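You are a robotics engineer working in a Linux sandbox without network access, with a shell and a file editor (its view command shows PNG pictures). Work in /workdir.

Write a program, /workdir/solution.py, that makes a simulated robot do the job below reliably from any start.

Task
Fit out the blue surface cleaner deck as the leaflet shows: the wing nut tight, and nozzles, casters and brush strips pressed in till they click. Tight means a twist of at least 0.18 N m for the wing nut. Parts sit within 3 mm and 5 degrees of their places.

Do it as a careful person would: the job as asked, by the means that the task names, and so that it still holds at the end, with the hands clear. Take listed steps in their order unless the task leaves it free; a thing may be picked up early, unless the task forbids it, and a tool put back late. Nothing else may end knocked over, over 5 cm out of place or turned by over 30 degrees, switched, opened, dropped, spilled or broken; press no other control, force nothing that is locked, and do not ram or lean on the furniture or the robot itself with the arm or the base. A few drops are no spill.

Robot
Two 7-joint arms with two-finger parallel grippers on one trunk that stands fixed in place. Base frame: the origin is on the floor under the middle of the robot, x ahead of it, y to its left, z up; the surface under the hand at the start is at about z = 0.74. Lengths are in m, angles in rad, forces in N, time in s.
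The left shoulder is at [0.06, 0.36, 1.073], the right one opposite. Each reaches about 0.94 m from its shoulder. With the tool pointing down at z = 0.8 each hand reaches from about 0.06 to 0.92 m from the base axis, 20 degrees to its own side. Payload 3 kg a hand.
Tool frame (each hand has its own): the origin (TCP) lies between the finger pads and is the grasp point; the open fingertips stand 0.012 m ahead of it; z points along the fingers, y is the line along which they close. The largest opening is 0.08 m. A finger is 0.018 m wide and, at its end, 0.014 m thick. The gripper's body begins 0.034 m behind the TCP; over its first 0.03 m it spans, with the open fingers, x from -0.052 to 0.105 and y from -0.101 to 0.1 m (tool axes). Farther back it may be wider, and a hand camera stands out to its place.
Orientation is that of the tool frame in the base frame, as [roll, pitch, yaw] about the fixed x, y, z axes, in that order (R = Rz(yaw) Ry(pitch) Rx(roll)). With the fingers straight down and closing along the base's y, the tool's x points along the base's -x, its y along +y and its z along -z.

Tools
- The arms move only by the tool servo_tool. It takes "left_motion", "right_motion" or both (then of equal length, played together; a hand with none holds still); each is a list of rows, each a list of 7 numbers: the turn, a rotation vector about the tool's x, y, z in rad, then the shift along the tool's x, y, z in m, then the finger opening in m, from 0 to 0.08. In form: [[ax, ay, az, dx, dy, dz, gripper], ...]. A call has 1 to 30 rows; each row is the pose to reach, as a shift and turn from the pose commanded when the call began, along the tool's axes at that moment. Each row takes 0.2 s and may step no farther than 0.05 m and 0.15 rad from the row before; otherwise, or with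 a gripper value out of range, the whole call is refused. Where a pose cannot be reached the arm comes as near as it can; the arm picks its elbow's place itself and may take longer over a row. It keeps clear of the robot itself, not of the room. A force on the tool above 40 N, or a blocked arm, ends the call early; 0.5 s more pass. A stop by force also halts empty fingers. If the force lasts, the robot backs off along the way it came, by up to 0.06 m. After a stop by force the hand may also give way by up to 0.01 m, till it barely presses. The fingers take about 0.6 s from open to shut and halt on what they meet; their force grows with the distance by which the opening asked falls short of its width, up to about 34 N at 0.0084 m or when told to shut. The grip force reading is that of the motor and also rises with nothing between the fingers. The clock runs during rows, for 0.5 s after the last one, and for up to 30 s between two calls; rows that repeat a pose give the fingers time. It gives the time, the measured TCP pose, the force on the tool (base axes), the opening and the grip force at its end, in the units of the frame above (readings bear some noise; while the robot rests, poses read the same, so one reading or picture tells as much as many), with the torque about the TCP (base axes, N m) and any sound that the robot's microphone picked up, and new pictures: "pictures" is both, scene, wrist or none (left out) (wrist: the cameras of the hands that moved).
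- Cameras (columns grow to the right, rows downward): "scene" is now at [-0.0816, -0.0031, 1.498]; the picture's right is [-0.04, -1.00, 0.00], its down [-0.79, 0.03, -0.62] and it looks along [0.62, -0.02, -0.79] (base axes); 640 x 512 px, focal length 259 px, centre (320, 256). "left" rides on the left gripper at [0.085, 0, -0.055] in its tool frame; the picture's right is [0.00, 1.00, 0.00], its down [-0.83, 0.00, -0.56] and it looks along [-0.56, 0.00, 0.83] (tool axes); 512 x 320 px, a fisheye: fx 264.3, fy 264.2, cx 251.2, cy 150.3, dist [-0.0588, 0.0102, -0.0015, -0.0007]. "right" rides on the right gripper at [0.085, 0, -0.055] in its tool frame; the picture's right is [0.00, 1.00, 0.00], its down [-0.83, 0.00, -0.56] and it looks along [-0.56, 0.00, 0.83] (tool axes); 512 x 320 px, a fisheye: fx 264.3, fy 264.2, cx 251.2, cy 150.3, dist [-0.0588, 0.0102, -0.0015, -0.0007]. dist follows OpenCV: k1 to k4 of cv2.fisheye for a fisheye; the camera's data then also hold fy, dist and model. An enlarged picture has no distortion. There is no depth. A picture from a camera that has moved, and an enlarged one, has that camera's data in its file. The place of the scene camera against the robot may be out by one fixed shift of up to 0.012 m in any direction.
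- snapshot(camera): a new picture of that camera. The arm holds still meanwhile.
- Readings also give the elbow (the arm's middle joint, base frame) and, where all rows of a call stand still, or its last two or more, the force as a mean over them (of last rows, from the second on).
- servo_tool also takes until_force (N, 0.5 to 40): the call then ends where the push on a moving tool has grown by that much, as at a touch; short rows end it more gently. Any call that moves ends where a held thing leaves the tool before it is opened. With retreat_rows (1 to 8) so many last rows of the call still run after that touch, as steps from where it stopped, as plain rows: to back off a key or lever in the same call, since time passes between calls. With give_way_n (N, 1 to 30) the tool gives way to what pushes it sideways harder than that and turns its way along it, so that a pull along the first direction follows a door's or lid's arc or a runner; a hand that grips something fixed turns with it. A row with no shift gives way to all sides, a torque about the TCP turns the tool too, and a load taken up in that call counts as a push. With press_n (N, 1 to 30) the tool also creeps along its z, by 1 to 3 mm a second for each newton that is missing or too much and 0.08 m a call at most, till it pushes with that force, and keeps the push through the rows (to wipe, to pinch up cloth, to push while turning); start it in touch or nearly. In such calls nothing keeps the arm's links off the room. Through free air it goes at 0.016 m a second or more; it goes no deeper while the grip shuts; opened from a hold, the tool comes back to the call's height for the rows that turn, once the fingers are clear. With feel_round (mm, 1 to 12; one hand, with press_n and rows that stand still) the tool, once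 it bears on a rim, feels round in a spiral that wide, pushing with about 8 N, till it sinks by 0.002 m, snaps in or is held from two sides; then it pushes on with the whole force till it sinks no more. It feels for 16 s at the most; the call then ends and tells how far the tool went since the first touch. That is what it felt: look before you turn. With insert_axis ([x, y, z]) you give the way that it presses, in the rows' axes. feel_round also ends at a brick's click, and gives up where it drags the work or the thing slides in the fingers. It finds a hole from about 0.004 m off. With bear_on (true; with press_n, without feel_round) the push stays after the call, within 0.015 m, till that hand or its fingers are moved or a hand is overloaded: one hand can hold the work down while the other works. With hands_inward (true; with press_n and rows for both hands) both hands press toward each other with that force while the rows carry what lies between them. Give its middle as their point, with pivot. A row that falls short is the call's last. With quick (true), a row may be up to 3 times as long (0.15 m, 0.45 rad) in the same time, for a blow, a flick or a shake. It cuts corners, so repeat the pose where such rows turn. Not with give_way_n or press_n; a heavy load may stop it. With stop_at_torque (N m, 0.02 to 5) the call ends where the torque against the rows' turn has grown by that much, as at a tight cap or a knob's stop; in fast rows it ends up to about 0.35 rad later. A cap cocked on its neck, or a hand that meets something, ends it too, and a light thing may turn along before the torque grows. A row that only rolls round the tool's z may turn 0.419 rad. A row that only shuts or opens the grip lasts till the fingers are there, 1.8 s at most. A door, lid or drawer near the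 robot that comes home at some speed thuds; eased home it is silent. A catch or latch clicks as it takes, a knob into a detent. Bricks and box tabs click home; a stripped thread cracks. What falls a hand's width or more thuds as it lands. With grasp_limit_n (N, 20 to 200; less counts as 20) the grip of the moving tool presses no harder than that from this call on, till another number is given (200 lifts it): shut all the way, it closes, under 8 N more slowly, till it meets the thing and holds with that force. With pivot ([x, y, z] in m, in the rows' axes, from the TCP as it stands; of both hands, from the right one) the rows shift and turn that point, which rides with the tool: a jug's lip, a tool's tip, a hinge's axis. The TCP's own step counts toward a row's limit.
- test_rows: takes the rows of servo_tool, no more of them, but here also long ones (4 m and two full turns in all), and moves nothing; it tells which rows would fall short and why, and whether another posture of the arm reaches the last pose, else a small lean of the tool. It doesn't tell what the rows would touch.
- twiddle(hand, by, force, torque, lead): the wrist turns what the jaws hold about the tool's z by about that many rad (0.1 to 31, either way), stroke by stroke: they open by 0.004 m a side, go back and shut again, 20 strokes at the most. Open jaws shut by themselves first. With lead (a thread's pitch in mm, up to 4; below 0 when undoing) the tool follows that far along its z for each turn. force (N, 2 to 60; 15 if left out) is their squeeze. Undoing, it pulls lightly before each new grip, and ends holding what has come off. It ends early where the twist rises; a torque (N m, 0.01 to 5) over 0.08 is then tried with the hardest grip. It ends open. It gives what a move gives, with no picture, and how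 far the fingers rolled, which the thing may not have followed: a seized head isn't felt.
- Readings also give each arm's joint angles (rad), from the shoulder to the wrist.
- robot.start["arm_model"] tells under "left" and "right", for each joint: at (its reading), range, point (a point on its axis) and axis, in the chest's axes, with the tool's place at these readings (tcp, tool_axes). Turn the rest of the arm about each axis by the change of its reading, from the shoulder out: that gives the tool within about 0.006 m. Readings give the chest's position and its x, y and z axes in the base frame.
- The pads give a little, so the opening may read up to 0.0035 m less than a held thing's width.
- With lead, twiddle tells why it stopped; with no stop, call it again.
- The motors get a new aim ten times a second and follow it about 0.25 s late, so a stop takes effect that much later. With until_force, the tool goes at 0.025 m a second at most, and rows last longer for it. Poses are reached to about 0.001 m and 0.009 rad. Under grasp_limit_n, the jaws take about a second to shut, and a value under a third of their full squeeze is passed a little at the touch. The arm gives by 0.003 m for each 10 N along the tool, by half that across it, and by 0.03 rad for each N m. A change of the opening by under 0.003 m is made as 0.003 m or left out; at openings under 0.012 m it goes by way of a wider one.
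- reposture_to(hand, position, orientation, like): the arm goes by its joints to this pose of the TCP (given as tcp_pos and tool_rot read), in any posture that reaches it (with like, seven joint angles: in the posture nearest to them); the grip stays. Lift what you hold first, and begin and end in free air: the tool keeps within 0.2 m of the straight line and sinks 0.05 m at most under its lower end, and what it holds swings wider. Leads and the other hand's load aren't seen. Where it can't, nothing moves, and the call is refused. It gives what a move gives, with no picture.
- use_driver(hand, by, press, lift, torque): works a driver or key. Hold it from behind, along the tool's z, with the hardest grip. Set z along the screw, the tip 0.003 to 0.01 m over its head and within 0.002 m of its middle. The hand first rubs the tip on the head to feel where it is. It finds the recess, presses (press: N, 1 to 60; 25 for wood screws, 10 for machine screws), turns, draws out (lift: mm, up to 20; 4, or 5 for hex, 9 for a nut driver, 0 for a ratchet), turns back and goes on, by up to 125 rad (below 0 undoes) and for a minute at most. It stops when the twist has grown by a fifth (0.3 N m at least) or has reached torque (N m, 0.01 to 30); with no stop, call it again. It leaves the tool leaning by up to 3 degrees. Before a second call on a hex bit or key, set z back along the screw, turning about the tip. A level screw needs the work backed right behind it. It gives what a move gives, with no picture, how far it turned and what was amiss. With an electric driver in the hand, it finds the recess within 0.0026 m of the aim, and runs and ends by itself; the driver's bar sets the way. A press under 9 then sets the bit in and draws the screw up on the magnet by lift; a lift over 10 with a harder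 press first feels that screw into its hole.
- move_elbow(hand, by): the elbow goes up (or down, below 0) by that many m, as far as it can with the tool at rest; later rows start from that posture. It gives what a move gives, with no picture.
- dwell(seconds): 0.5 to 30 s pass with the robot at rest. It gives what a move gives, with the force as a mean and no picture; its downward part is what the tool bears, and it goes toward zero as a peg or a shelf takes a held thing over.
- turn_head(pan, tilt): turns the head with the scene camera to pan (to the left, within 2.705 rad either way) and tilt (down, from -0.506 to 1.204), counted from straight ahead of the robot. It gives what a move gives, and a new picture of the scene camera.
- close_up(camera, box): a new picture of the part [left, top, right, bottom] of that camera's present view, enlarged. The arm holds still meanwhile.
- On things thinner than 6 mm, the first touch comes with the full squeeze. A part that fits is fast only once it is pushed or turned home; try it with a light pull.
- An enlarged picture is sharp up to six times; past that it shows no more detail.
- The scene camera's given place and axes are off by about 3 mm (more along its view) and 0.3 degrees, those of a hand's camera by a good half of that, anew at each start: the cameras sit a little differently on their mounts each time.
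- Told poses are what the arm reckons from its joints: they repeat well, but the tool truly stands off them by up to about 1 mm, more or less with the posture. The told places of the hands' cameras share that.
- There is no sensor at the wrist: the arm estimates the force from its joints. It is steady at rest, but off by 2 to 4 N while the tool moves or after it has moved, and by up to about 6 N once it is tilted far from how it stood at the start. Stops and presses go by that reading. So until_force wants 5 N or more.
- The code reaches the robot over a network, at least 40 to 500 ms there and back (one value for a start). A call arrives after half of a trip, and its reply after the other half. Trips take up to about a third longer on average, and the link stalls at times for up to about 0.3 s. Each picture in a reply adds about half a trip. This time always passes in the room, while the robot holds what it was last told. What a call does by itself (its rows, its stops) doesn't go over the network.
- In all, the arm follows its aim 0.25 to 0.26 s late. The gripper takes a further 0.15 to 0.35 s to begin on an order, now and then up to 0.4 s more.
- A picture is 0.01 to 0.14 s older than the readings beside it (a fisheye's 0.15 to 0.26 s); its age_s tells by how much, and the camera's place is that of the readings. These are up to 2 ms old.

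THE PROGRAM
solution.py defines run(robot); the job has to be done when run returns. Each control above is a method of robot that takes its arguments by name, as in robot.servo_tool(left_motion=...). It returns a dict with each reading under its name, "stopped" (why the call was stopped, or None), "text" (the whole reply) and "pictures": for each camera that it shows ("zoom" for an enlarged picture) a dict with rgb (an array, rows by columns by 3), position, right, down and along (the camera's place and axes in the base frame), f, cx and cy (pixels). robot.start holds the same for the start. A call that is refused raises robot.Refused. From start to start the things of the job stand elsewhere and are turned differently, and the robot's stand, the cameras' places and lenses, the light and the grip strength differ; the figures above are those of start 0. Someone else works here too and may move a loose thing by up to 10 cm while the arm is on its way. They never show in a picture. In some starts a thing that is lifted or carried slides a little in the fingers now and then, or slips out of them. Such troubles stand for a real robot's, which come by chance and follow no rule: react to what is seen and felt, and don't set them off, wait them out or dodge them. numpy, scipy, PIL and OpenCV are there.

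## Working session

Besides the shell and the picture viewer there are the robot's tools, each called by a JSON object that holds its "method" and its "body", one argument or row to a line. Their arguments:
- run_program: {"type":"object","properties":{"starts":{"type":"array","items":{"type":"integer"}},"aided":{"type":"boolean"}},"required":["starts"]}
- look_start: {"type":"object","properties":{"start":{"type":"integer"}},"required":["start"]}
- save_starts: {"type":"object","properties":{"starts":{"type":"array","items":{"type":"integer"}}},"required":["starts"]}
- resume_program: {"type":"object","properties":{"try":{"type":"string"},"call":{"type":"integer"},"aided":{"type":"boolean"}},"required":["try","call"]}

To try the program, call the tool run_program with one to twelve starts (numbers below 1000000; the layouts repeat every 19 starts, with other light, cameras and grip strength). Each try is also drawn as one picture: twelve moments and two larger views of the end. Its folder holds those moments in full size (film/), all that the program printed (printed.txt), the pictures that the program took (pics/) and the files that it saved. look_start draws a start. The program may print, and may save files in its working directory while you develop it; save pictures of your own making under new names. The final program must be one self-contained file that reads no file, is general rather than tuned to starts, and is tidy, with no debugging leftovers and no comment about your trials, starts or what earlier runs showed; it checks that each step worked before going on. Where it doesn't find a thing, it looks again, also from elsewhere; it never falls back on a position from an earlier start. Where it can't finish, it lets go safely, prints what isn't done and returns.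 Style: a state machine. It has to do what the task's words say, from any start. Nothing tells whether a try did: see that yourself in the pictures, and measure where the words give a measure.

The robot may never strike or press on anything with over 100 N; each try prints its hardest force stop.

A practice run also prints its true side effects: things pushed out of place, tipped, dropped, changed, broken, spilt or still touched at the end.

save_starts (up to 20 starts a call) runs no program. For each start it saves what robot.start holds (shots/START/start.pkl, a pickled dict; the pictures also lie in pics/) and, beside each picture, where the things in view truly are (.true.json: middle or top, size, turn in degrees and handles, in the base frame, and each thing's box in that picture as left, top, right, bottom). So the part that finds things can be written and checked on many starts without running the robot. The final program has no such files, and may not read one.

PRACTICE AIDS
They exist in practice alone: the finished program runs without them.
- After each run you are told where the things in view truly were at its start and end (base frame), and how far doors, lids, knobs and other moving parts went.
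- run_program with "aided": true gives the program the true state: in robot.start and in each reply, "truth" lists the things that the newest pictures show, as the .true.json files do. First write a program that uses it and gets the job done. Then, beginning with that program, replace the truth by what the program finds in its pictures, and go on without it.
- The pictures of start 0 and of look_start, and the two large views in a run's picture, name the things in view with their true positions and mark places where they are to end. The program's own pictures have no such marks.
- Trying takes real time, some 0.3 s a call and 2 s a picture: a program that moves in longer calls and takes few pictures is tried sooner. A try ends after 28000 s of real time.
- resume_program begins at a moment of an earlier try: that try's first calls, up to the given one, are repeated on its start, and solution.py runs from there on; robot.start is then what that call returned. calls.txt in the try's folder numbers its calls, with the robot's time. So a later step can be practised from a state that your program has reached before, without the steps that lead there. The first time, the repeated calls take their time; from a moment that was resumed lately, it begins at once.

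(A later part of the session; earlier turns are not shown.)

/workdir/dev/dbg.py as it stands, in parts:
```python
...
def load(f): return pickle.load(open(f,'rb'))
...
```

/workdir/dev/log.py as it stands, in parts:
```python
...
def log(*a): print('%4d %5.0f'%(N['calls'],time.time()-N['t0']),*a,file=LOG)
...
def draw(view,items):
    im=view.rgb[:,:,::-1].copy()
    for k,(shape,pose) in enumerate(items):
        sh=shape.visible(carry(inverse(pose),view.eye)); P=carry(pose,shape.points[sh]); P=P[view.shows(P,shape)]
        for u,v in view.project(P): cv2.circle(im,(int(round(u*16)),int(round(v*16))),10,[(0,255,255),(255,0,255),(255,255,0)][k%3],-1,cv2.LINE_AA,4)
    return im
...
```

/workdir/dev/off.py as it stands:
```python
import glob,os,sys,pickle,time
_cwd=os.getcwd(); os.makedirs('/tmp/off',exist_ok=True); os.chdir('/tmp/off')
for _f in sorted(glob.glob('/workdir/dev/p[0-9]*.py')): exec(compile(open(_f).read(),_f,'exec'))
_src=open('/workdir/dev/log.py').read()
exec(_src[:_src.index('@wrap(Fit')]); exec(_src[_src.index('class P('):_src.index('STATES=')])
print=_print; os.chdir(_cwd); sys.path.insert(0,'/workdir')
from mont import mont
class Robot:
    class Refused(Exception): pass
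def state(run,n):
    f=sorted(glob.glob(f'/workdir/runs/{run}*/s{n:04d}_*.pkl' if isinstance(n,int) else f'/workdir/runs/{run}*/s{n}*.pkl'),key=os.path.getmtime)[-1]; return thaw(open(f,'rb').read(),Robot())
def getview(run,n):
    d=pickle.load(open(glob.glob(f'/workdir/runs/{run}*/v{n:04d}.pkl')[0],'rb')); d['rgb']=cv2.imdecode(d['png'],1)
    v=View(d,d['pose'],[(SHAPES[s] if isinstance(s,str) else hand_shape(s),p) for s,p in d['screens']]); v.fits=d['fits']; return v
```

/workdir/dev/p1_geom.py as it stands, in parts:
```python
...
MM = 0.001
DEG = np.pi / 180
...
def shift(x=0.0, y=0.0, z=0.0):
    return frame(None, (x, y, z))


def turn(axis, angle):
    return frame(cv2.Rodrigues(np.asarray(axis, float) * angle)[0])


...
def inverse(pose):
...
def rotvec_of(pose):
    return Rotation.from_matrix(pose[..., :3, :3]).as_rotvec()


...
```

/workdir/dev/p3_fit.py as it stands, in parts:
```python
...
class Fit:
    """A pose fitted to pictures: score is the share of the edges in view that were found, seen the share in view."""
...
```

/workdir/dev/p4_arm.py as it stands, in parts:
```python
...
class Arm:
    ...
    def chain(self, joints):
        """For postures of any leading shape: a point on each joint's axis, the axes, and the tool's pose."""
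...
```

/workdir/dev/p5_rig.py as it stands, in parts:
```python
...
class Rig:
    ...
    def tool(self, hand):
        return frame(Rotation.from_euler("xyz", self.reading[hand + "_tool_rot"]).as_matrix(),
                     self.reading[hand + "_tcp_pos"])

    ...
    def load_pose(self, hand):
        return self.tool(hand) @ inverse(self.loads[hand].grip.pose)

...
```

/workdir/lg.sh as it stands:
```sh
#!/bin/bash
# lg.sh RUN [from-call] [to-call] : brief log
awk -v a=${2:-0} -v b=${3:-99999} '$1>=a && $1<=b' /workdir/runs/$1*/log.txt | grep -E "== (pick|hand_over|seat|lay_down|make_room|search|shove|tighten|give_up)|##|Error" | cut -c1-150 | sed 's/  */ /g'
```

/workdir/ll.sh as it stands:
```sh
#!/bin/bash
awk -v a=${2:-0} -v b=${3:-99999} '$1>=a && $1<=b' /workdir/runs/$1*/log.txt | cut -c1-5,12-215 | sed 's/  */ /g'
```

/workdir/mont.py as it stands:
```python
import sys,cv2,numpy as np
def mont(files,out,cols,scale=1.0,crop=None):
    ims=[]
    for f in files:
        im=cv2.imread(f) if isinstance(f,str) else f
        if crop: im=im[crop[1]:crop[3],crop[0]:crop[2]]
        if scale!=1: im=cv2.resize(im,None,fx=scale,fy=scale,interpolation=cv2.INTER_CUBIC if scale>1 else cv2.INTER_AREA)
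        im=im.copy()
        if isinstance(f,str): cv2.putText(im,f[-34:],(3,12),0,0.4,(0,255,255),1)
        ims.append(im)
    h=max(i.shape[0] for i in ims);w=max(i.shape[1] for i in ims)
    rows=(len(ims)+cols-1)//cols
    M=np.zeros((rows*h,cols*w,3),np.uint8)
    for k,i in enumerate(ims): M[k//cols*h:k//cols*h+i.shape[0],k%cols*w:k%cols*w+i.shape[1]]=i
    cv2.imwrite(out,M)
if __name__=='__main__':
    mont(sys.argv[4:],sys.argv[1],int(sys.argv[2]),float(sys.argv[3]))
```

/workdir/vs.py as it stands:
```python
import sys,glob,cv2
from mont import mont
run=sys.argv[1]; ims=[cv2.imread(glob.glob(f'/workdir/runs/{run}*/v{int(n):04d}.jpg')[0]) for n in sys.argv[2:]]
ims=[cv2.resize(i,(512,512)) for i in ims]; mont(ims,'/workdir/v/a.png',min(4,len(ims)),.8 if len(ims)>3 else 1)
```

{"method": "run_program", "body": {
  "starts": [1,9,0]
}}

```text
start 1: the program ran to its end; ended at 319 s after 156 calls; force stops 0; side effects: none; picture: runs/030_start1/film.png
truly, at the start (base frame, m): ball bearing middle [0.356, -0.334, 0.744], turned -69.0 degrees; spray bar middle [0.552, -0.438, 0.749], turned -160.0 degrees; wing nut middle [0.324, -0.455, 0.747], turned 77.0 degrees; cleaner nozzle middle [0.415, -0.423, 0.75], turned -177.0 degrees; cleaner nozzle middle [0.291, -0.288, 0.75], turned -30.0 degrees; stem caster middle [0.671, -0.199, 0.753], turned -35.0 degrees; stem caster middle [0.732, -0.295, 0.753], turned 112.0 degrees; stem caster middle [0.382, -0.189, 0.753], turned 91.0 degrees; stem caster middle [0.27, -0.182, 0.753], turned 23.0 degrees; brush strip middle [0.398, 0.415, 0.758], turned 1.0 degrees; brush strip middle [0.469, 0.21, 0.758], turned 176.0 degrees; brush strip middle [0.46, 0.288, 0.758], turned 0.0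 degrees; brush strip middle [0.46, 0.338, 0.758], turned 0.0 degrees; leaflet middle [0.749, 0.08, 0.873], turned -99.0 degrees; cleaner deck middle [0.465, -0.02, 0.79], turned -90.0 degrees; parts block middle [0.495, -0.275, 0.751], turned -90.0 degrees
truly, at the end (base frame, m): ball bearing middle [0.464, -0.02, 0.796], turned -43.0 degrees; spray bar middle [0.464, -0.019, 0.81], turned -90.0 degrees; wing nut middle [0.299, -0.437, 0.75], turned -59.0 degrees; cleaner nozzle middle [0.415, -0.423, 0.75], turned -177.0 degrees; cleaner nozzle middle [0.291, -0.288, 0.75], turned -30.0 degrees; stem caster middle [0.671, -0.199, 0.753], turned -35.0 degrees; stem caster middle [0.732, -0.295, 0.753], turned 112.0 degrees; stem caster middle [0.382, -0.189, 0.753], turned 91.0 degrees; stem caster middle [0.27, -0.182, 0.753], turned 23.0 degrees; brush strip middle [0.398, 0.415, 0.758], turned 1.0 degrees; brush strip middle [0.469, 0.21, 0.758], turned 176.0 degrees; brush strip middle [0.46, 0.288, 0.758], turned 0.0 degrees; brush strip middle [0.46, 0.338, 0.758], turned 0.0 degrees; pressure knob middle [0.49, 0.68, 0.825], turned -90.0 degrees; new piston middle [0.43, 0.515, 0.772], turned -90.0 degrees; piston collar middle [0.43, 0.515, 0.747], turned -90.0 degrees
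bearing fitted
bar fitted
pick: the fingers did not get hold of the nut
pick: the fingers did not get hold of the nut
pick: the fingers did not get hold of the nut
pick: the nut is not where it was
pick: the left hand did not get where it was sent
pick: the left hand did not get where it was sent
CRASH ValueError('cannot reshape array of size 0 into shape (0,newaxis,3)') [('swing_clear', 1601), ('arm_clear', 1020), ('link_points', 986)] return between.reshape(*points.shape[:-2], -1, 3)

start 9: the program ran to its end; ended at 786 s after 416 calls; force stops 0; side effects: sc caster2 is still touched; picture: runs/030_start9/film.png
truly, at the start (base frame, m): ball bearing middle [0.331, -0.091, 0.744], turned 106.0 degrees; spray bar middle [0.56, -0.383, 0.749], turned -2.0 degrees; wing nut middle [0.405, -0.261, 0.747], turned 89.0 degrees; cleaner nozzle middle [0.361, -0.239, 0.75], turned -69.0 degrees; cleaner nozzle middle [0.705, -0.327, 0.75], turned 41.0 degrees; stem caster middle [0.391, -0.402, 0.753], turned 170.0 degrees; stem caster middle [0.499, -0.187, 0.753], turned -81.0 degrees; stem caster middle [0.689, -0.218, 0.753], turned 15.0 degrees; stem caster middle [0.424, -0.194, 0.753], turned 100.0 degrees; brush strip middle [0.559, 0.173, 0.758], turned 5.0 degrees; brush strip middle [0.51, 0.238, 0.758], turned 0.0 degrees; brush strip middle [0.527, 0.318, 0.758], turned -7.0 degrees; brush strip middle [0.475, 0.404, 0.758], turned -180.0 degrees; cleaner deck middle [0.515, -0.02, 0.79], turned -90.0 degrees; parts block middle [0.545, -0.275, 0.751], turned -90.0 degrees; new piston middle [0.48, 0.515, 0.772], turned -90.0 degrees
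truly, at the end (base frame, m): ball bearing middle [0.515, -0.019, 0.796], turned -73.0 degrees; spray bar middle [0.515, -0.019, 0.81], turned 90.0 degrees; wing nut middle [0.515, -0.019, 0.827], turned 25.0 degrees; cleaner nozzle middle [0.514, -0.111, 0.82], turned -92.0 degrees; cleaner nozzle middle [0.515, 0.073, 0.82], turned 165.0 degrees; stem caster middle [0.632, 0.093, 0.82], turned -90.0 degrees; stem caster middle [0.499, -0.187, 0.753], turned -81.0 degrees; stem caster middle [0.413, -0.545, 1.068], turned 92.0 degrees; stem caster middle [0.424, -0.194, 0.753], turned 100.0 degrees; brush strip middle [0.559, 0.173, 0.758], turned 5.0 degrees; brush strip middle [0.51, 0.238, 0.758], turned 0.0 degrees; brush strip middle [0.527, 0.318, 0.758], turned -7.0 degrees; brush strip middle [0.475, 0.404, 0.758], turned -180.0 degrees; pressure knob middle [0.54, 0.68, 0.825], turned -90.0 degrees; new piston middle [0.48, 0.515, 0.772], turned -90.0 degrees; piston collar middle [0.48, 0.515, 0.747], turned -90.0 degrees
bearing fitted
bar fitted
tighten: the fingers do not hold the wing nut by its hub
nut fitted and tight
nozzle fitted
nozzle fitted
caster fitted
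pick: the left hand did not get where it was sent
hand_over: the caster does not show as it should in the right hand
lay_down: there is no room to lay the caster down
lay_down: there is no room to lay the caster down
lay_down: there is no room to lay the caster down
lay_down: there is no room to lay the caster down
lay_down: there is no room to lay the caster down
lay_down: there is no room to lay the caster down
lay_down: there is no room to lay the caster down
lay_down: there is no room to lay the caster down
lay_down: there is no room to lay the caster down
lay_down: there is no room to lay the caster down
not done: caster, caster, caster, strip, strip, strip, strip

start 0: the program ran to its end; ended at 405 s after 238 calls; force stops 0; side effects: none; picture: runs/030_start0/film.png
truly, at the start (base frame, m): ball bearing middle [0.351, -0.113, 0.744], turned 126.0 degrees; spray bar middle [0.569, -0.439, 0.749], turned 0.0 degrees; wing nut middle [0.401, -0.32, 0.747], turned -104.0 degrees; cleaner nozzle middle [0.668, -0.521, 0.75], turned 29.0 degrees; cleaner nozzle middle [0.345, -0.249, 0.75], turned 151.0 degrees; stem caster middle [0.699, -0.168, 0.753], turned 82.0 degrees; stem caster middle [0.401, -0.412, 0.753], turned -102.0 degrees; stem caster middle [0.564, -0.251, 0.753], turned -111.0 degrees; stem caster middle [0.536, -0.506, 0.753], turned -33.0 degrees; brush strip middle [0.415, 0.113, 0.758], turned -3.0 degrees; brush strip middle [0.514, 0.182, 0.758], turned -3.0 degrees; brush strip middle [0.51, 0.238, 0.758], turned 0.0 degrees; brush strip middle [0.526, 0.368, 0.758], turned -3.0 degrees; cleaner deck middle [0.515, -0.07, 0.79], turned -90.0 degrees; parts block middle [0.545, -0.325, 0.751], turned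 -90.0 degrees
truly, at the end (base frame, m): ball bearing middle [0.514, -0.07, 0.796], turned -55.0 degrees; spray bar middle [0.514, -0.07, 0.81], turned 90.0 degrees; wing nut middle [0.514, -0.07, 0.832], turned -124.0 degrees; cleaner nozzle middle [0.668, -0.521, 0.75], turned 29.0 degrees; cleaner nozzle middle [0.345, -0.249, 0.75], turned 151.0 degrees; stem caster middle [0.699, -0.168, 0.753], turned 82.0 degrees; stem caster middle [0.401, -0.412, 0.753], turned -102.0 degrees; stem caster middle [0.564, -0.251, 0.753], turned -111.0 degrees; stem caster middle [0.536, -0.506, 0.753], turned -33.0 degrees; brush strip middle [0.415, 0.113, 0.758], turned -3.0 degrees; brush strip middle [0.514, 0.182, 0.758], turned -3.0 degrees; brush strip middle [0.51, 0.238, 0.758], turned 0.0 degrees; brush strip middle [0.526, 0.368, 0.758], turned -3.0 degrees; cleaner deck middle [0.514, -0.07, 0.79], turned -90.0 degrees; parts block middle [0.545, -0.325, 0.751], turned -90.0 degrees; pressure knob middle [0.54, 0.63, 0.825], turned -90.0 degrees
bearing fitted
pick: the right arm finds no clear way
bar fitted
tighten: the wing nut is not down and tight
tighten: the right arm finds no clear way
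tighten: the right arm finds no clear way
tighten: the right arm finds no clear way
tighten: the right arm finds no clear way
tighten: the right arm finds no clear way
tighten: the right arm finds no clear way
tighten: the right arm finds no clear way
tighten: the right arm finds no clear way
tighten: the right arm finds no clear way
tighten: the right arm finds no clear way
tighten: the right arm finds no clear way
not done: nut, nozzle, nozzle, caster, caster, caster, caster, strip, strip, strip, strip
the right arm finds no clear way
```

```bash
cd /workdir; ./lg.sh 030_start1 100; ./ll.sh 030_start1 105 120
```

```text
 107 251 ## pick: the fingers did not get hold of the nut
 107 254 == pick nut right tilt 43 cost 3.2 at [0.321, -0.455, 0.756] spot [0.0, 0.0, 7.0] w 15 
 117 270 ## pick: the fingers did not get hold of the nut
 117 273 == make_room
 117 273 == pick nut right tilt 29 cost 1.0 at [0.331, -0.455, 0.757] spot [0.0, 0.0, 16.0] w 40 aside
 125 285 ## pick: the fingers did not get hold of the nut
 125 287 == make_room
 125 288 == pick nut right tilt 29 cost 1.0 at [0.333, -0.456, 0.758] spot [0.0, 0.0, 16.0] w 40 aside
 138 304 ## pick: the nut is not where it was
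 138 304 == search
 142 312 == pick nut left tilt 15 cost 1.5 at [0.3, -0.436, 0.758] spot [0.0, 0.0, 8.0] w 15 
 152 323 ## pick: the left hand did not get where it was sent
 152 324 == pick nut left tilt 15 cost 1.6 at [0.3, -0.436, 0.758] spot [0.0, 0.0, 8.0] w 15 
 153 326 ## pick: the left hand did not get where it was sent
 153 327 == pick nut right tilt 15 cost 2.0 at [0.3, -0.436, 0.756] spot [0.0, 0.0, 16.0] w 40 
 105 servo r dt 1.6 [0.3209, -0.455, 0.7571] F [-0.8, -1.5, 5.0] Tz -0.04 w 0.0107 j7 0.026 
 106 servo r dt 1.6 [0.321, -0.4551, 0.7559] F [-0.7, -1.4, 1.3] Tz 0.1 w 0.0309 j7 0.023 
 107 servo r dt 1.9 [0.3104, -0.4979, 0.7973] F [-0.4, -0.8, 0.1] Tz -0.05 w 0.0309 j7 0.14 
 107 ## pick: the fingers did not get hold of the nut
 107 == recover
 107 == choose
 107 == pick nut right tilt 43 cost 3.2 at [0.321, -0.455, 0.756] spot [0.0, 0.0, 7.0] w 15 
 108 servo r dt 5.6 [0.3093, -0.4968, 0.9797] F [0.2, -1.2, -0.1] Tz 0.02 w 0.0309 j7 0.675 
 109 repos r dt 3.0 [0.3298, -0.4149, 0.9802] F [0.9, 1.3, 0.6] Tz 0.09 w 0.0309 j7 -0.782 
 110 servo r dt 2.1 [0.3293, -0.4156, 0.7995] F [0.4, 1.2, 0.1] Tz -0.01 w 0.0309 j7 -0.185 
 111 servo r dt 1.9 [0.3291, -0.4156, 0.7996] F [0.3, 1.2, 0.3] Tz -0.01 w 0.0798 j7 -0.185 
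 112 view 112 nut 0.74/0.74/1.00 [ 0.325 -0.454 0.747]
 113 servo r dt 2.6 [0.3259, -0.4375, 0.7733] F [0.5, 0.9, 0.0] Tz -0.01 w 0.0311 j7 -0.091 
 114 servo r {'until_force': 10} dt 2.1 [0.3217, -0.4528, 0.7562] F [2.1, 1.2, 0.3] Tz -0.04 w 0.0311 j7 -0.03 
 115 servo r dt 1.5 [0.322, -0.4522, 0.7574] F [1.3, 1.9, 4.5] Tz -0.07 w 0.0107 j7 -0.033 
 116 servo r dt 1.9 [0.3219, -0.4522, 0.7575] F [1.6, 1.1, -0.3] Tz -0.05 w 0.0309 j7 -0.033 
 117 servo r dt 1.9 [0.3315, -0.4138, 0.8003] F [0.7, -0.6, -0.2] Tz -0.03 w 0.0309 j7 -0.187 
 117 ## pick: the fingers did not get hold of the nut
 117 == recover
 117 == choose
 117 == make_room
 117 == pick nut right tilt 29 cost 1.0 at [0.331, -0.455, 0.757] spot [0.0, 0.0, 16.0] w 40 aside
 118 servo r dt 6.5 [0.3589, -0.4645, 0.8096] F [-0.6, -1.3, 1.5] Tz -0.09 w 0.0309 j7 -0.086 
 119 servo r dt 1.8 [0.3591, -0.4644, 0.8096] F [-0.5, -1.3, 1.5] Tz -0.09 w 0.08 j7 -0.086 
 120 view 120 nut 0.66/0.66/1.00 [ 0.327 -0.455 0.747]
```

```bash
cd /workdir; ./ll.sh 030_start1 121 124;  ./ll.sh 030_start1 143 153 | grep -v "=="; python vs.py 030_start1 112 120 128 141
```

```text
 121 servo r dt 2.7 [0.3422, -0.46, 0.7773] F [-0.2, -0.6, 1.9] Tz 0.0 w 0.0561 j7 -0.08 
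 122 servo r {'until_force': 10} dt 1.9 [0.3326, -0.4569, 0.757] F [-0.4, -0.6, 3.1] Tz 0.03 w 0.0561 j7 -0.082 
 123 servo r dt 2.1 [0.3328, -0.4563, 0.7567] F [0.9, -0.9, 2.8] Tz 0.02 w 0.0 j7 -0.08 
 124 servo r dt 1.7 [0.3328, -0.4563, 0.7567] F [0.8, -0.9, 2.8] Tz 0.01 w 0.0563 j7 -0.08 
 143 repos r dt 6.3 [0.3797, -0.5501, 1.0803] F [0.9, 0.2, 1.1] Tz -0.06 w 0.08 j7 -0.517 
 144 servo r dt 1.2 [0.3807, -0.5501, 1.0799] F [0.6, 0.3, 1.5] Tz 0.11 w 0.08 j7 -0.517 
 145 repos l dt 3.7 [0.6417, 0.1301, 1.0986] F [-0.1, 1.4, -0.3] Tz -0.05 w 0.0422 j7 -0.093 
 146 REFUSED reposture_to it found no way there; nothing moved
 146 repos l dt 0.0 [0.6417, 0.1301, 1.0986] F [-0.1, 1.4, -0.3] Tz -0.05 w 0.0422 j7 -0.093 
 147 repos l dt 2.2 [0.5536, -0.1831, 1.0528] F [-0.2, 0.0, -1.7] Tz -0.02 w 0.0422 j7 0.126 
 148 REFUSED reposture_to it found no way there; nothing moved
 148 repos l dt 0.0 [0.5536, -0.1831, 1.0528] F [-0.2, 0.0, -1.7] Tz -0.02 w 0.0422 j7 0.126 
 149 repos l dt 2.6 [0.4427, -0.3191, 1.0201] F [-0.1, 0.1, -0.4] Tz -0.09 w 0.0422 j7 0.234 
 150 REFUSED reposture_to it found no way there; nothing moved
 150 repos l dt 0.0 [0.4427, -0.3191, 1.0201] F [-0.1, 0.1, -0.4] Tz -0.09 w 0.0422 j7 0.234 
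 151 servo l dt 4.2 [0.2903, -0.4219, 0.9802] F [0.7, 1.1, -2.1] Tz 0.04 w 0.0422 j7 0.634 
 152 servo l dt 1.0 [0.2911, -0.4213, 0.9804] F [0.5, 0.8, -2.1] Tz 0.04 w 0.0422 j7 0.634 
 152 ## pick: the left hand did not get where it was sent
 153 servo l dt 3.0 [0.2864, -0.4138, 1.0146] F [0.1, 0.7, -1.9] Tz 0.02 w 0.0422 j7 0.639 
 153 ## pick: the left hand did not get where it was sentTraceback (most recent call last):
  File "/workdir/vs.py", line 3, in <module>
    run=sys.argv[1]; ims=[cv2.imread(glob.glob(f'/workdir/runs/{run}*/v{int(n):04d}.jpg')[0]) for n in sys.argv[2:]]
                                     ~~~~~~~~~~~~~~~~~~~~~~~~~~~~~~~~~~~~~~~~~~~~~~~~~~~~^^^
IndexError: list index out of range
```

View /workdir/v/a.png

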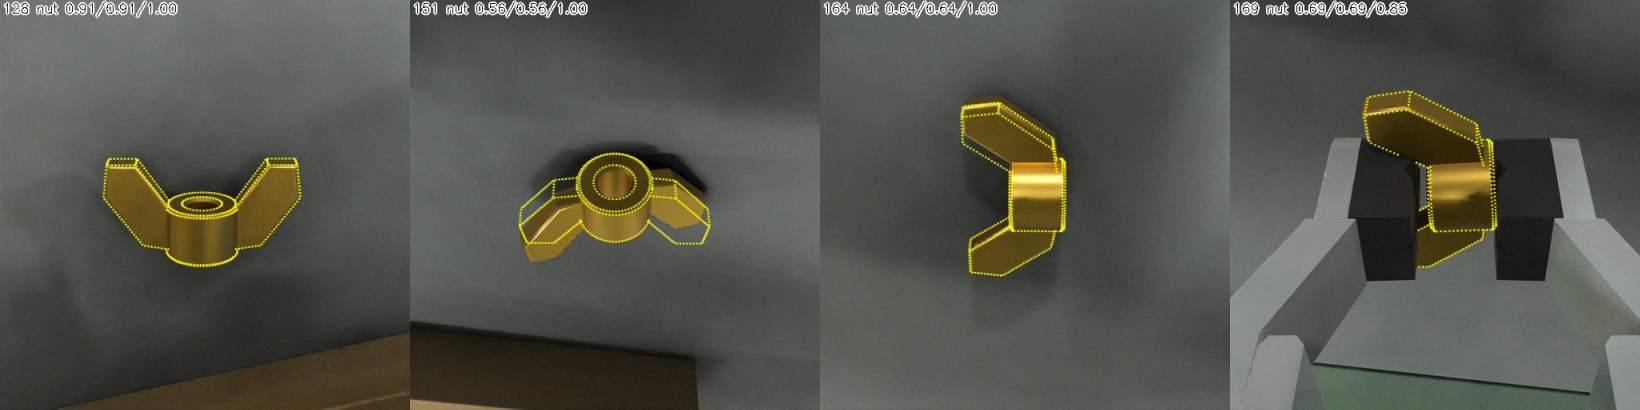

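```bash
cd /workdir; cat > vs.py <<'E'
import sys,glob,cv2,os
from mont import mont
run=sys.argv[1]; F=sorted(glob.glob(f'/workdir/runs/{run}*/v*.jpg'))
ims=[cv2.imread(min(F,key=lambda f:abs(int(f[-8:-4])-int(n)))) for n in sys.argv[2:]]
ims=[cv2.resize(i,(512,512)) for i in ims]; mont(ims,'/workdir/v/a.png',min(4,len(ims)),.7 if len(ims)>2 else 1)
E
./ll.sh 030_start1 125 142 | grep view;  python vs.py 030_start1 112 120 129 141
```

```text
 132 view 132 nut 0.06/0.09/1.00 [ 0.329 -0.455 0.747]
 138 view 138 leaflet 0.00/0.00/0.00 [0.748 0.078 0.872]
 142 view 141 bar 0.11/0.12/0.74 leaflet 0.00/0.00/0.01 [ 0.367 -0.374 0.749]
 142 view 142 nut 0.66/0.74/1.00 [ 0.3 -0.436 0.75 ]
```

View /workdir/v/a.png

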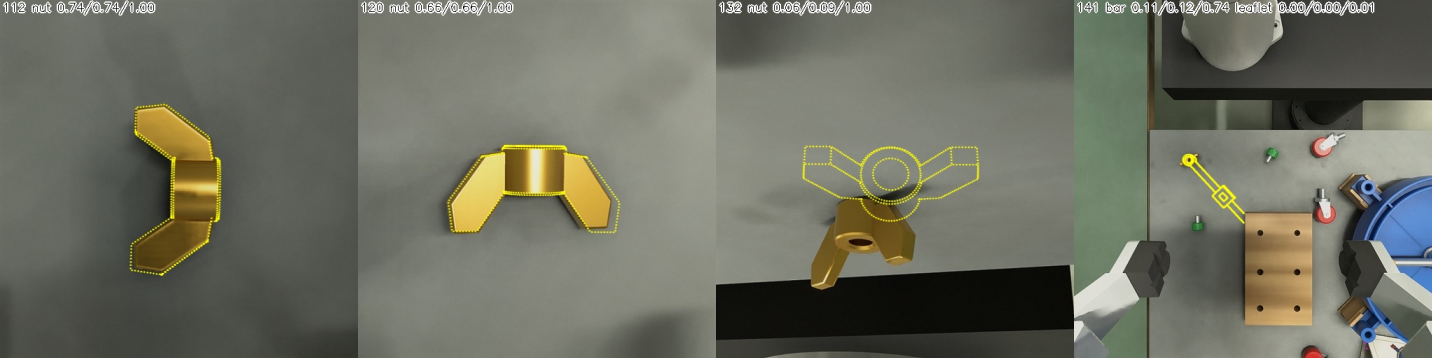

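```bash
cd /workdir; ./lg.sh 030_start9 90 | head -42; ./ll.sh 030_start0 190 238 | grep -v "==" | head -48 | cut -c1-170
```

```text
 99 209 == lay_down
 113 233 == pick bar right tilt 0 cost 0.0 at [0.741, -0.273, 0.754] spot [0.0, 0.0, 8.0] w 26 
 121 244 == seat bar right tilt 0 cost 0.0 at [0.515, -0.019, 0.814] spot [0.0, 0.0, 8.0] w 26 
 133 264 ## bar fitted
 133 269 == pick nut left tilt 30 cost 1.4 at [0.409, -0.261, 0.757] spot [0.0, 0.0, 16.0] w 40 
 146 291 == hand_over cost 1.7 spot [0.0, 0.0, 8.0] w 15
 166 322 == seat nut right tilt 0 cost 0.0 at [0.514, -0.021, 0.834] spot [0.0, 0.0, 8.0] w 15 
 176 335 == tighten
 190 359 ## tighten: the fingers do not hold the wing nut by its hub
 190 359 == tighten
 227 443 ## nut fitted and tight
 227 447 == pick nozzle right tilt 15 cost 0.1 at [0.717, -0.315, 0.755] spot [0.0, 0.0, -7.0] w 9 
 240 461 == hand_over cost 1.7 spot [0.0, 0.0, 7.0] w 21
 259 489 == seat nozzle left tilt 0 cost 0.0 at [0.515, 0.073, 0.834] spot [0.0, 0.0, 7.0] w 21 
 271 509 ## nozzle fitted
 271 511 == pick nozzle left tilt 15 cost 0.6 at [0.365, -0.252, 0.755] spot [0.0, 0.0, -7.0] w 9 
 282 525 == hand_over cost 1.6 spot [0.0, 0.0, 7.0] w 21
 301 550 == seat nozzle right tilt 2 cost 0.0 at [0.514, -0.111, 0.833] spot [0.0, 0.0, 7.0] w 21 
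 317 586 ## nozzle fitted
 317 591 == pick caster right tilt 14 cost 0.8 at [0.389, -0.431, 0.755] spot [0.0, 0.0, -10.0] w 10 
 328 602 == hand_over cost 1.7 spot [0.0, 0.0, 27.0] w 23
 348 631 == seat caster left tilt 1 cost 0.0 at [0.631, 0.095, 0.834] spot [0.0, 0.0, 27.0] w 23 
 362 657 ## caster fitted
 362 661 == pick caster left tilt 43 cost 1.5 at [0.392, -0.204, 0.757] spot [0.0, 0.0, -10.0] w 10 
 365 666 ## pick: the left hand did not get where it was sent
 365 671 == pick caster right tilt 17 cost 2.2 at [0.685, -0.218, 0.757] spot [2.0, 0.0, 14.0] w 65 
 378 687 == lay_down
 392 711 == pick caster right tilt 13 cost 0.1 at [0.732, -0.318, 0.756] spot [0.0, 0.0, -10.0] w 10 
 400 720 == hand_over cost 1.8 spot [0.0, 0.0, 27.0] w 23
 409 734 ## hand_over: the caster does not show as it should in the right hand
 409 734 == lay_down
 409 734 ## lay_down: there is no room to lay the caster down
 409 734 == lay_down
 409 735 ## lay_down: there is no room to lay the caster down
 409 735 == lay_down
 409 735 ## lay_down: there is no room to lay the caster down
 409 735 == lay_down
 409 736 ## lay_down: there is no room to lay the caster down
 409 736 == lay_down
 409 736 ## lay_down: there is no room to lay the caster down
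 409 736 == lay_down
 409 737 ## lay_down: there is no room to lay the caster down
 190 servo r dt 3.4 [0.5148, -0.0705, 0.8404] F [-0.2, 0.9, 0.1] Tz -0.09 w 0.0519 j7 -1.063 
 191 servo r {'stop_at_torque': 0.5} dt 2.4 [0.5146, -0.0701, 0.8401] F [-1.4, 0.7, 0.8] Tz 0.02 w 0.0138 j7 0.274 
 192 servo r dt 2.8 [0.5145, -0.0694, 0.8398] F [-0.3, 0.9, -0.6] Tz -0.09 w 0.0519 j7 -2.854 
 193 servo r {'stop_at_torque': 0.5} dt 2.0 [0.5146, -0.0699, 0.8398] F [-0.7, 1.7, 0.8] Tz -0.19 w 0.0138 j7 -2.253 
 194 servo r dt 4.6 [0.5151, -0.0699, 0.8408] F [-0.5, 1.3, 0.8] Tz 0.0 w 0.0519 j7 -3.641 
 195 servo r {'stop_at_torque': 0.5} dt 2.0 [0.5148, -0.0699, 0.8404] F [-0.8, 1.2, 0.1] Tz -0.2 w 0.0136 j7 -3.044 
 196 servo r dt 2.3 [0.514, -0.0703, 0.8397] F [-0.9, 1.6, -0.2] Tz -0.2 w 0.0517 j7 -3.646 
 197 servo r {'stop_at_torque': 0.5} dt 2.0 [0.5144, -0.0701, 0.8397] F [-0.5, 1.8, -0.1] Tz -0.18 w 0.0138 j7 -3.046 
 198 servo r dt 1.8 [0.5142, -0.07, 0.8395] F [-1.4, 1.9, 0.3] Tz 0.05 w 0.0519 j7 -3.649 
 199 servo r {'stop_at_torque': 0.5} dt 2.2 [0.5145, -0.07, 0.8395] F [-1.5, 1.1, 0.0] Tz 0.01 w 0.0139 j7 -3.042 
 200 servo r dt 1.7 [0.5142, -0.0701, 0.8395] F [-0.8, 1.0, 0.1] Tz 0.05 w 0.0519 j7 -3.648 
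 201 servo r {'stop_at_torque': 0.5} dt 2.0 [0.5145, -0.0701, 0.8396] F [-0.3, 0.8, 0.5] Tz -0.11 w 0.0138 j7 -3.044 
 202 servo r dt 1.7 [0.5144, -0.0703, 0.8395] F [-0.9, 0.9, 0.6] Tz -0.11 w 0.0519 j7 -3.651 
 203 servo r {'stop_at_torque': 0.5} dt 2.0 [0.5144, -0.0703, 0.8395] F [-1.4, 1.7, -0.7] Tz -0.2 w 0.0139 j7 -3.044 
 204 servo r dt 1.6 [0.5134, -0.069, 0.84] F [-1.1, 1.0, 0.6] Tz 0.0 w 0.0519 j7 -3.646 
 205 servo r {'stop_at_torque': 0.5} dt 1.8 [0.5147, -0.0687, 0.8398] F [1.5, 1.3, 0.1] Tz -0.13 w 0.0136 j7 -3.049 
 206 servo r dt 1.6 [0.5134, -0.0693, 0.8392] F [-0.2, 0.6, 0.7] Tz -0.29 w 0.0517 j7 -3.646 
 207 servo r {'stop_at_torque': 0.5} dt 2.6 [0.5144, -0.0694, 0.8391] F [3.8, 3.9, 0.2] Tz 0.03 w 0.0138 j7 -3.044 
 208 servo r dt 2.1 [0.5129, -0.069, 0.8393] F [-1.2, 1.5, -0.3] Tz -0.15 w 0.0519 j7 -3.646 
 209 servo r {'stop_at_torque': 0.5} dt 3.0 [0.5147, -0.0687, 0.8395] F [3.3, 5.5, 0.1] Tz -0.1 w 0.0136 j7 -3.047 
 210 servo r dt 2.2 [0.5128, -0.0695, 0.8392] F [0.2, 1.9, -0.2] Tz -0.11 w 0.0517 j7 -3.646 
 211 servo r {'stop_at_torque': 0.5} dt 2.2 [0.5143, -0.0696, 0.8393] F [2.0, 2.7, 0.4] Tz -0.02 w 0.0138 j7 -3.044 
 212 servo r dt 1.8 [0.5129, -0.0695, 0.8396] F [-1.1, 2.0, 0.0] Tz 0.0 w 0.0519 j7 -3.648 
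 213 servo r {'stop_at_torque': 0.5} dt 2.2 [0.5143, -0.0689, 0.8395] F [2.3, 2.2, 1.8] Tz -0.08 w 0.0138 j7 -3.04 
 214 servo r dt 2.0 [0.5124, -0.0688, 0.8392] F [-0.5, 1.7, 0.9] Tz 0.01 w 0.0519 j7 -3.643 
 215 servo r {'stop_at_torque': 0.5} dt 2.3 [0.5142, -0.0689, 0.8394] F [2.0, 2.6, 1.7] Tz 0.09 w 0.0138 j7 -3.044 
 216 servo r dt 2.0 [0.5125, -0.0688, 0.8384] F [-0.4, 2.4, 0.5] Tz -0.2 w 0.0517 j7 -3.653 
 217 servo r {'stop_at_torque': 0.5} dt 2.4 [0.5143, -0.0689, 0.8386] F [4.6, 3.3, 0.1] Tz -0.07 w 0.0139 j7 -3.044 
 218 servo r dt 2.2 [0.5124, -0.0689, 0.8385] F [-0.2, 1.3, 0.8] Tz -0.15 w 0.052 j7 -3.644 
 219 servo r {'stop_at_torque': 0.5} dt 2.1 [0.5143, -0.0688, 0.8385] F [4.0, 3.1, 0.1] Tz -0.04 w 0.0139 j7 -3.042 
 220 servo r dt 2.0 [0.5128, -0.0687, 0.8384] F [-0.9, 1.5, 0.3] Tz -0.11 w 0.052 j7 -3.651 
 221 servo r {'stop_at_torque': 0.5} dt 2.2 [0.5141, -0.0686, 0.8384] F [4.9, 3.1, 1.3] Tz -0.11 w 0.0139 j7 -3.044 
 222 servo r dt 2.1 [0.512, -0.0684, 0.8392] F [0.3, 2.3, -1.4] Tz -0.16 w 0.052 j7 -3.643 
 223 servo r {'stop_at_torque': 0.5} dt 3.0 [0.5144, -0.0682, 0.8386] F [5.6, 7.0, 1.2] Tz 0.04 w 0.0139 j7 -3.042 
 224 servo r dt 2.0 [0.5113, -0.0685, 0.8384] F [-0.8, 1.0, -0.8] Tz -0.1 w 0.052 j7 -3.649 
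 225 servo r {'stop_at_torque': 0.5} dt 2.0 [0.5144, -0.0673, 0.8386] F [6.8, 6.9, 0.3] Tz -0.05 w 0.0139 j7 -3.047 
 226 servo r dt 2.1 [0.5116, -0.0683, 0.8384] F [-1.2, 1.2, -0.4] Tz -0.17 w 0.052 j7 -3.649 
 227 servo r {'stop_at_torque': 0.5} dt 2.0 [0.5143, -0.0679, 0.8387] F [7.1, 6.7, 1.2] Tz -0.17 w 0.0138 j7 -3.044 
 228 servo r dt 2.2 [0.5117, -0.0684, 0.8379] F [-0.4, 1.8, 0.2] Tz 0.03 w 0.0517 j7 -3.644 
 229 servo r {'stop_at_torque': 0.5} dt 2.2 [0.5145, -0.0677, 0.8384] F [6.1, 7.4, -1.4] Tz -0.02 w 0.0139 j7 -3.047 
 230 servo r dt 2.0 [0.5114, -0.0678, 0.8382] F [-1.1, 2.0, 0.6] Tz -0.13 w 0.0519 j7 -3.644 
 231 servo r {'stop_at_torque': 0.5} dt 2.1 [0.5147, -0.0675, 0.8385] F [7.1, 6.9, 0.5] Tz 0.11 w 0.0139 j7 -3.046 
 232 servo r dt 2.1 [0.5109, -0.0684, 0.8382] F [-0.8, 1.4, 0.2] Tz -0.04 w 0.0519 j7 -3.643 
 233 servo r {'stop_at_torque': 0.5} dt 2.2 [0.5145, -0.0675, 0.8386] F [9.5, 6.3, 0.1] Tz 0.03 w 0.0139 j7 -3.044 
 234 servo r dt 2.1 [0.5111, -0.0678, 0.8381] F [0.3, 1.9, 1.0] Tz -0.01 w 0.0519 j7 -3.644 
 235 servo r {'stop_at_torque': 0.5} dt 2.0 [0.5147, -0.0671, 0.838] F [7.5, 7.2, 1.5] Tz -0.09 w 0.0139 j7 -3.044 
 236 servo r dt 2.0 [0.5105, -0.0674, 0.8382] F [-0.3, 1.7, -0.3] Tz -0.21 w 0.0519 j7 -3.646 
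 237 servo r dt 0.9 [0.5107, -0.0676, 0.8381] F [0.2, 1.9, 0.1] Tz -0.12 w 0.0519 j7 -3.639 
```

```bash
cd /workdir; ./lg.sh 030_start9 80 99; ./ll.sh 030_start9 90 99 | grep -E "in hand|view|=="; ./ll.sh 030_start9 186 190; ./ll.sh 030_start9 363 365|head -4;  ./ll.sh 030_start9 396 409 | grep -v == | head -18; python vs.py 030_start9 396 400 408 409
```

```text
 88 186 ## bearing fitted
 88 186 == make_room
 88 192 == pick bar right tilt 10 cost 0.0 at [0.557, -0.381, 0.759] spot [0.0, 0.0, 8.0] w 26 aside
 99 209 == lay_down
 95 view 95 bar 0.80/0.82/0.99 [ 0.561 -0.383 0.749]
 99 == lay_down
 186 servo r {'stop_at_torque': 0.5} dt 2.1 [0.5154, -0.0194, 0.8406] F [0.4, -0.7, 2.1] Tz 0.17 w 0.0138 j7 -2.267 
 187 servo r dt 4.0 [0.5156, -0.0204, 0.8408] F [0.7, -0.6, 0.8] Tz 0.12 w 0.0519 j7 -3.641 
 188 servo r {'stop_at_torque': 0.5} dt 1.9 [0.5147, -0.0203, 0.8404] F [-0.2, -1.2, 2.0] Tz 0.13 w 0.0384 j7 -3.046 
 189 servo r dt 1.4 [0.516, -0.0202, 0.8406] F [1.1, 0.1, 2.4] Tz 0.07 w 0.0515 j7 -3.047 
 190 servo r dt 1.5 [0.5154, -0.0206, 0.8857] F [0.6, 1.0, 0.7] Tz 0.06 w 0.0515 j7 -3.056 
 190 ## tighten: the fingers do not hold the wing nut by its hub
 190 == recover
 190 == tighten
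 363 servo l dt 6.5 [0.6318, 0.097, 0.9803] F [1.1, -1.6, -1.5] Tz -0.38 w 0.0337 j7 -1.124 
 364 repos l dt 2.9 [0.3524, -0.2098, 0.9807] F [0.5, 2.6, -0.7] Tz -0.24 w 0.0337 j7 -0.986 
 365 servo l dt 1.2 [0.3517, -0.2098, 0.9459] F [2.0, 2.8, 0.8] Tz -0.27 w 0.0337 j7 -0.932 
 365 ## pick: the left hand did not get where it was sent
 396 servo r dt 2.1 [0.7329, -0.3203, 0.7769] F [2.4, -1.4, 3.2] Tz 0.14 w 0.0257 j7 -1.944 
 397 servo r {'until_force': 10} dt 1.8 [0.7315, -0.3155, 0.7561] F [1.1, 0.8, 3.5] Tz 0.19 w 0.0257 j7 -1.943 
 398 servo r dt 1.3 [0.7318, -0.3159, 0.7556] F [1.0, 0.6, 2.8] Tz 0.18 w 0.0088 j7 -1.943 
 398 - caster [ 0.721 -0.29 0.753]
 399 servo r dt 1.9 [0.7328, -0.3239, 0.8148] F [0.8, 0.1, 1.0] Tz 0.15 w 0.0088 j7 -1.932 
 400 in hand [ 3.4 0.3 -1.5] [-0.1 12.2 -0.3]
 400 view 400 caster 0.44/0.44/0.32 [ 0.722 -0.301 0.812]
 401 servo r dt 3.7 [0.7321, -0.3241, 0.9798] F [1.4, 2.2, 0.4] Tz 0.11 w 0.0088 j7 -1.887 
 402 repos r dt 2.5 [0.4589, -0.0062, 0.98] F [-3.1, -1.1, 1.9] Tz -0.43 w 0.0088 j7 -2.478 
 403 servo r dt 1.1 [0.4601, -0.0073, 0.9632] F [-1.5, -3.4, 2.5] Tz -0.41 w 0.0088 j7 -2.498 
 404 servo l dt 1.7 [0.3806, 0.5498, 1.0795] F [1.3, -0.2, -0.7] Tz -0.34 w 0.0796 j7 -0.511 
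 405 repos l dt 2.8 [0.5031, 0.2768, 1.0674] F [2.6, 1.1, 1.1] Tz -0.32 w 0.0796 j7 -1.585 
 406 repos l dt 2.3 [0.428, 0.0383, 1.043] F [2.9, 1.7, -1.3] Tz -0.29 w 0.0796 j7 -2.653 
 407 servo l dt 1.1 [0.4269, 0.0394, 1.0428] F [2.0, -0.4, 0.6] Tz -0.14 w 0.0796 j7 -2.639 
 409 view 408 caster 0.22/0.22/0.60 [ 0.45 -0.001 0.982]
 409 view 409 caster 0.22/0.22/0.60 [ 0.45 -0.001 0.982]
 409 ## hand_over: the caster does not show as it should in the right hand
 409 ## lay_down: there is no room to lay the caster down
```

View /workdir/v/a.png

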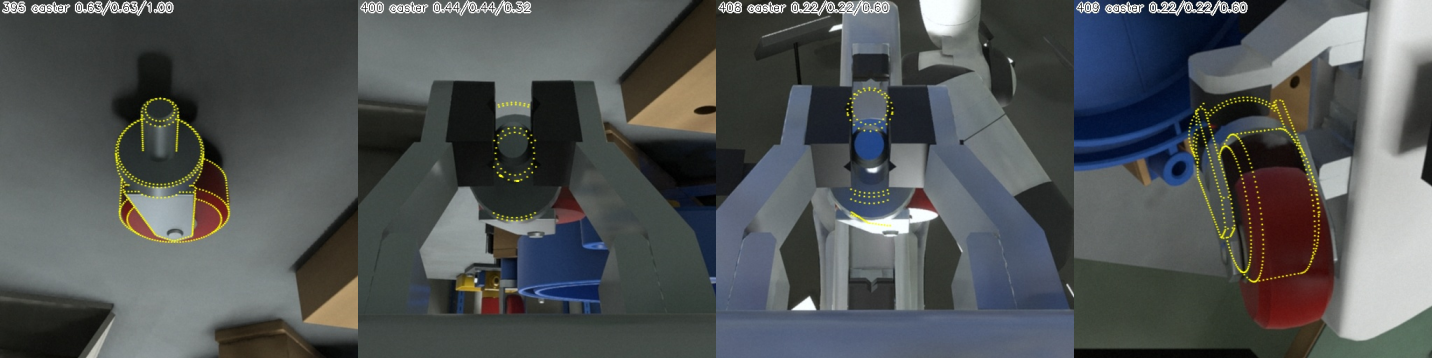

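```bash
cd /workdir; grep -E "^ *36[45]\b" runs/030_start9/calls.txt | cut -c1-300; cat > /tmp/a.py <<'E'
import re,glob
for f in glob.glob('/workdir/runs/030*/log.txt'):
    L=open(f).read().split('\n'); st=''
    for i,l in enumerate(L):
        if '==' in l: st=l.split()[3]
        if 'in hand' in l:
            v=[x for x in L[i+1:i+5] if 'view' in x][:1]; print(st,re.sub(' +',' ',l[22:]),*[' '.join(x.split()[3:6]) for x in v],end=' | ')
E
python /tmp/a.py; cat > /tmp/a.py <<'E'
exec(open('/workdir/dev/off.py').read())
j=state('030_start9','0362_pick'); v=j.visit; print(v.hover.round(2),v.joints); print(j.rig.arms['left'].chain(v.joints)[0].round(2))
E
python /tmp/a.py
```

```text
364 679.2 s reposture_to
365 680.4 s servo_tool
pick d [ 1.5 0.1 -1.3] [-0.1 0.8 0.1] 74 bearing 0.86/0.86/0.92 | seat d [-0.2 -0. 0.1] [ 0.1 -0. 0.1] 80 bearing 0.89/0.89/0.92 | pick d [ 1.1 0.4 -1.3] [-0.4 0. -0.1] 121 bar 0.78/0.78/0.67 | seat d [ 0.1 -0. -0.2] [ 0.2 0.1 -0. ] 125 bar 0.76/0.76/0.66 | pick d [ 1.2 0.9 -1.3] [ 0.8 -0.3 1.4] 146 nut 0.72/0.72/0.94 | hand_over d [-0.9 0.5 0.6] [-1.5 -0.9 -1.7] 155 nut 0.73/0.73/0.87 | hand_over d [-0.1 0.4 -0.2] [-0.3 0.2 -0.3] 166 nut 0.79/0.79/0.87 | seat d [ 0.2 0. -0.1] [ 0.1 -0.8 0.6] 168 nut 0.78/0.78/0.87 | pick d [ 0.5 -0.3 -1.1] [-0. 0.4 -0.1] 240 nozzle 0.71/0.71/0.94 | hand_over d [-1.3 0.3 1.7] [-0.2 0.1 1.1] 248 nozzle 0.50/0.50/0.96 | hand_over d [-0.3 -0.2 -0.1] [-0. -0.3 0. ] 259 nozzle 0.68/0.68/0.80 | seat d [-0.3 -0. 0.2] [ 0.1 -0.1 0.1] 261 nozzle 0.61/0.61/0.80 | pick d [-0.6 -0.1 -0.1] [ 0. -1.7 -0.1] 282 nozzle 0.81/0.81/0.36 | hand_over d [ 0.6 -0.3 -0.4] [0.2 0.4 1.2] 290 nozzle 0.78/0.78/0.67 | hand_over d [-0.4 -0.2 -0.4] [ 0.4 1.8 -0. ] 301 nozzle 0.57/0.57/0.81 | seat d [-0.2 -0. 0.2] [0.1 0.1 0. ] 305 nozzle 0.60/0.60/0.81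 | pick d [-5. -0.3 0.1] [ 0. -1.8 -0.2] 328 caster 0.49/0.49/0.28 | hand_over d [ 3.4 -0.5 -0.9] [1.5 1.7 0.7] 337 caster 0.59/0.59/0.63 | hand_over d [0.2 0.3 0.3] [ 0.7 -0.5 0.1] 348 caster 0.70/0.70/1.00 | seat d [-0.1 0.1 0.2] [-0. 0.2 -0.1] 352 caster 0.67/0.67/1.00 | pick d [ 2.2 0.3 -2.5] [-1.8 0.2 -1.5] 378 caster 0.67/0.67/0.97 | pick d [ 3.4 0.3 -1.5] [-0.1 12.2 -0.3] 400 caster 0.44/0.44/0.32 | pick d [ 0.4 0. -1.2] [-0.3 -0.6 0.1] 55 bearing 0.86/0.86/0.96 | seat d [-0.1 -0. 0.1] [-0. 0. -0.1] 59 bearing 0.89/0.89/0.97 | pick d [ 0.1 -0.5 -0.8] [-0.3 0.2 -0.3] 81 bar 0.87/0.87/0.66 | seat d [-0.1 0. 0. ] [-0. -0.2 -0. ] 85 bar 0.79/0.79/0.66 | pick d [ 0.6 0.6 -1.5] [ 0. -0.4 -0. ] 57 bearing 0.79/0.79/0.97 | seat d [ 0.1 0. -0. ] [-0. -0.1 -0.3] 62 bearing 0.82/0.82/0.93 | pick d [-3. -0.1 1.2] [ 0.5 -1.2 -0.2] 103 bar 0.73/0.73/0.67 | seat d [ 2.5 0.2 -1.3] [-0.6 1.5 0.2] 107 bar 0.75/0.75/0.69 | pick d [1.1 0. 0. ] [ 0.2 6.4 -0.2] 147 nut 0.60/0.60/0.90 | hand_over d [-0.5 0.2 0.6] [ 1.1 0.4 -2. ] 155 nut 0.57/0.57/0.87 | hand_over d [ 0. -0.1 0.4] [ 2. 0.4 15.2] 166 nut 0.75/0.75/0.91 | seat d [-0.1 0. 0.1] [ 0.2 -0.6 0.2] 169 nut 0.81/0.81/0.91 | [[ 0.72  0.15  0.68  0.35]
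 [ 0.13 -0.99  0.09 -0.21]
 [ 0.68  0.02 -0.73  0.8 ]
 [ 0.    0.    0.    1.  ]] [ 0.543  0.924  0.824  1.834 -1.639  1.273 -0.745]
[[ 0.06  0.36  1.07]
 [ 0.06  0.36  1.07]
 [ 0.28  0.23  1.26]
 [ 0.27  0.16  1.22]
 [ 0.25 -0.16  0.99]
 [ 0.25 -0.16  0.99]
 [ 0.21 -0.23  0.95]]
```

```bash
cd /workdir; cat > /tmp/a.py <<'E'
exec(open('/workdir/dev/off.py').read())
j=state('030_start9','0409_lay'); V=[getview('030_start9',n) for n in (408,409)]
h='right'; tool=j.rig.tool(h); load=j.rig.loads[h]; shape=load.thing.shape; before=j.rig.load_pose(h)
g0=state('030_start9','0392_pick').visit.grip.pose
leeway = [0.03, 0.15, 0.05, 3 * MM, 0.5 * MM, 3 * MM]
R=[]
for spin in (0,-20,20,-45,45):
  for pitch,x,z in itertools.product((0,-15,15,-30,30,-50,50),(0,-.005,.005),(0,-.005,.005)):
    f=Fit(shape,tool@shift(x,0,z)@turn(Y,pitch*DEG)@inverse(g0)@turn(Z,spin*DEG),V,leeway,(6,3,1.5,.6),tool); R.append((round(f.score,2),round(f.seen,2),spin,pitch,x,z,f))
R.sort(key=lambda r:-r[0]); print([r[:6] for r in R[:4]]); b=R[0][6].pose; d=inverse(tool)@b@g0; print(d[:3,3]/MM,rotvec_of(d)/DEG)
mont([cv2.resize(draw(v,[(shape,p)]),(400,400)) for p in (tool@inverse(g0),b) for v in V],'/workdir/v/a.png',4,1)
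E
python /tmp/a.py
```

```text
[(np.float64(0.48), np.float64(0.65), 0, 0, -0.005, 0), (np.float64(0.29), np.float64(0.64), 0, 0, 0, 0), (np.float64(0.26), np.float64(0.65), 0, 0, 0, -0.005), (np.float64(0.24), np.float64(0.64), 20, 0, 0, -0.005)]
[-8.352  0.027  1.12 ] [-0.525  1.121 -0.607]
```

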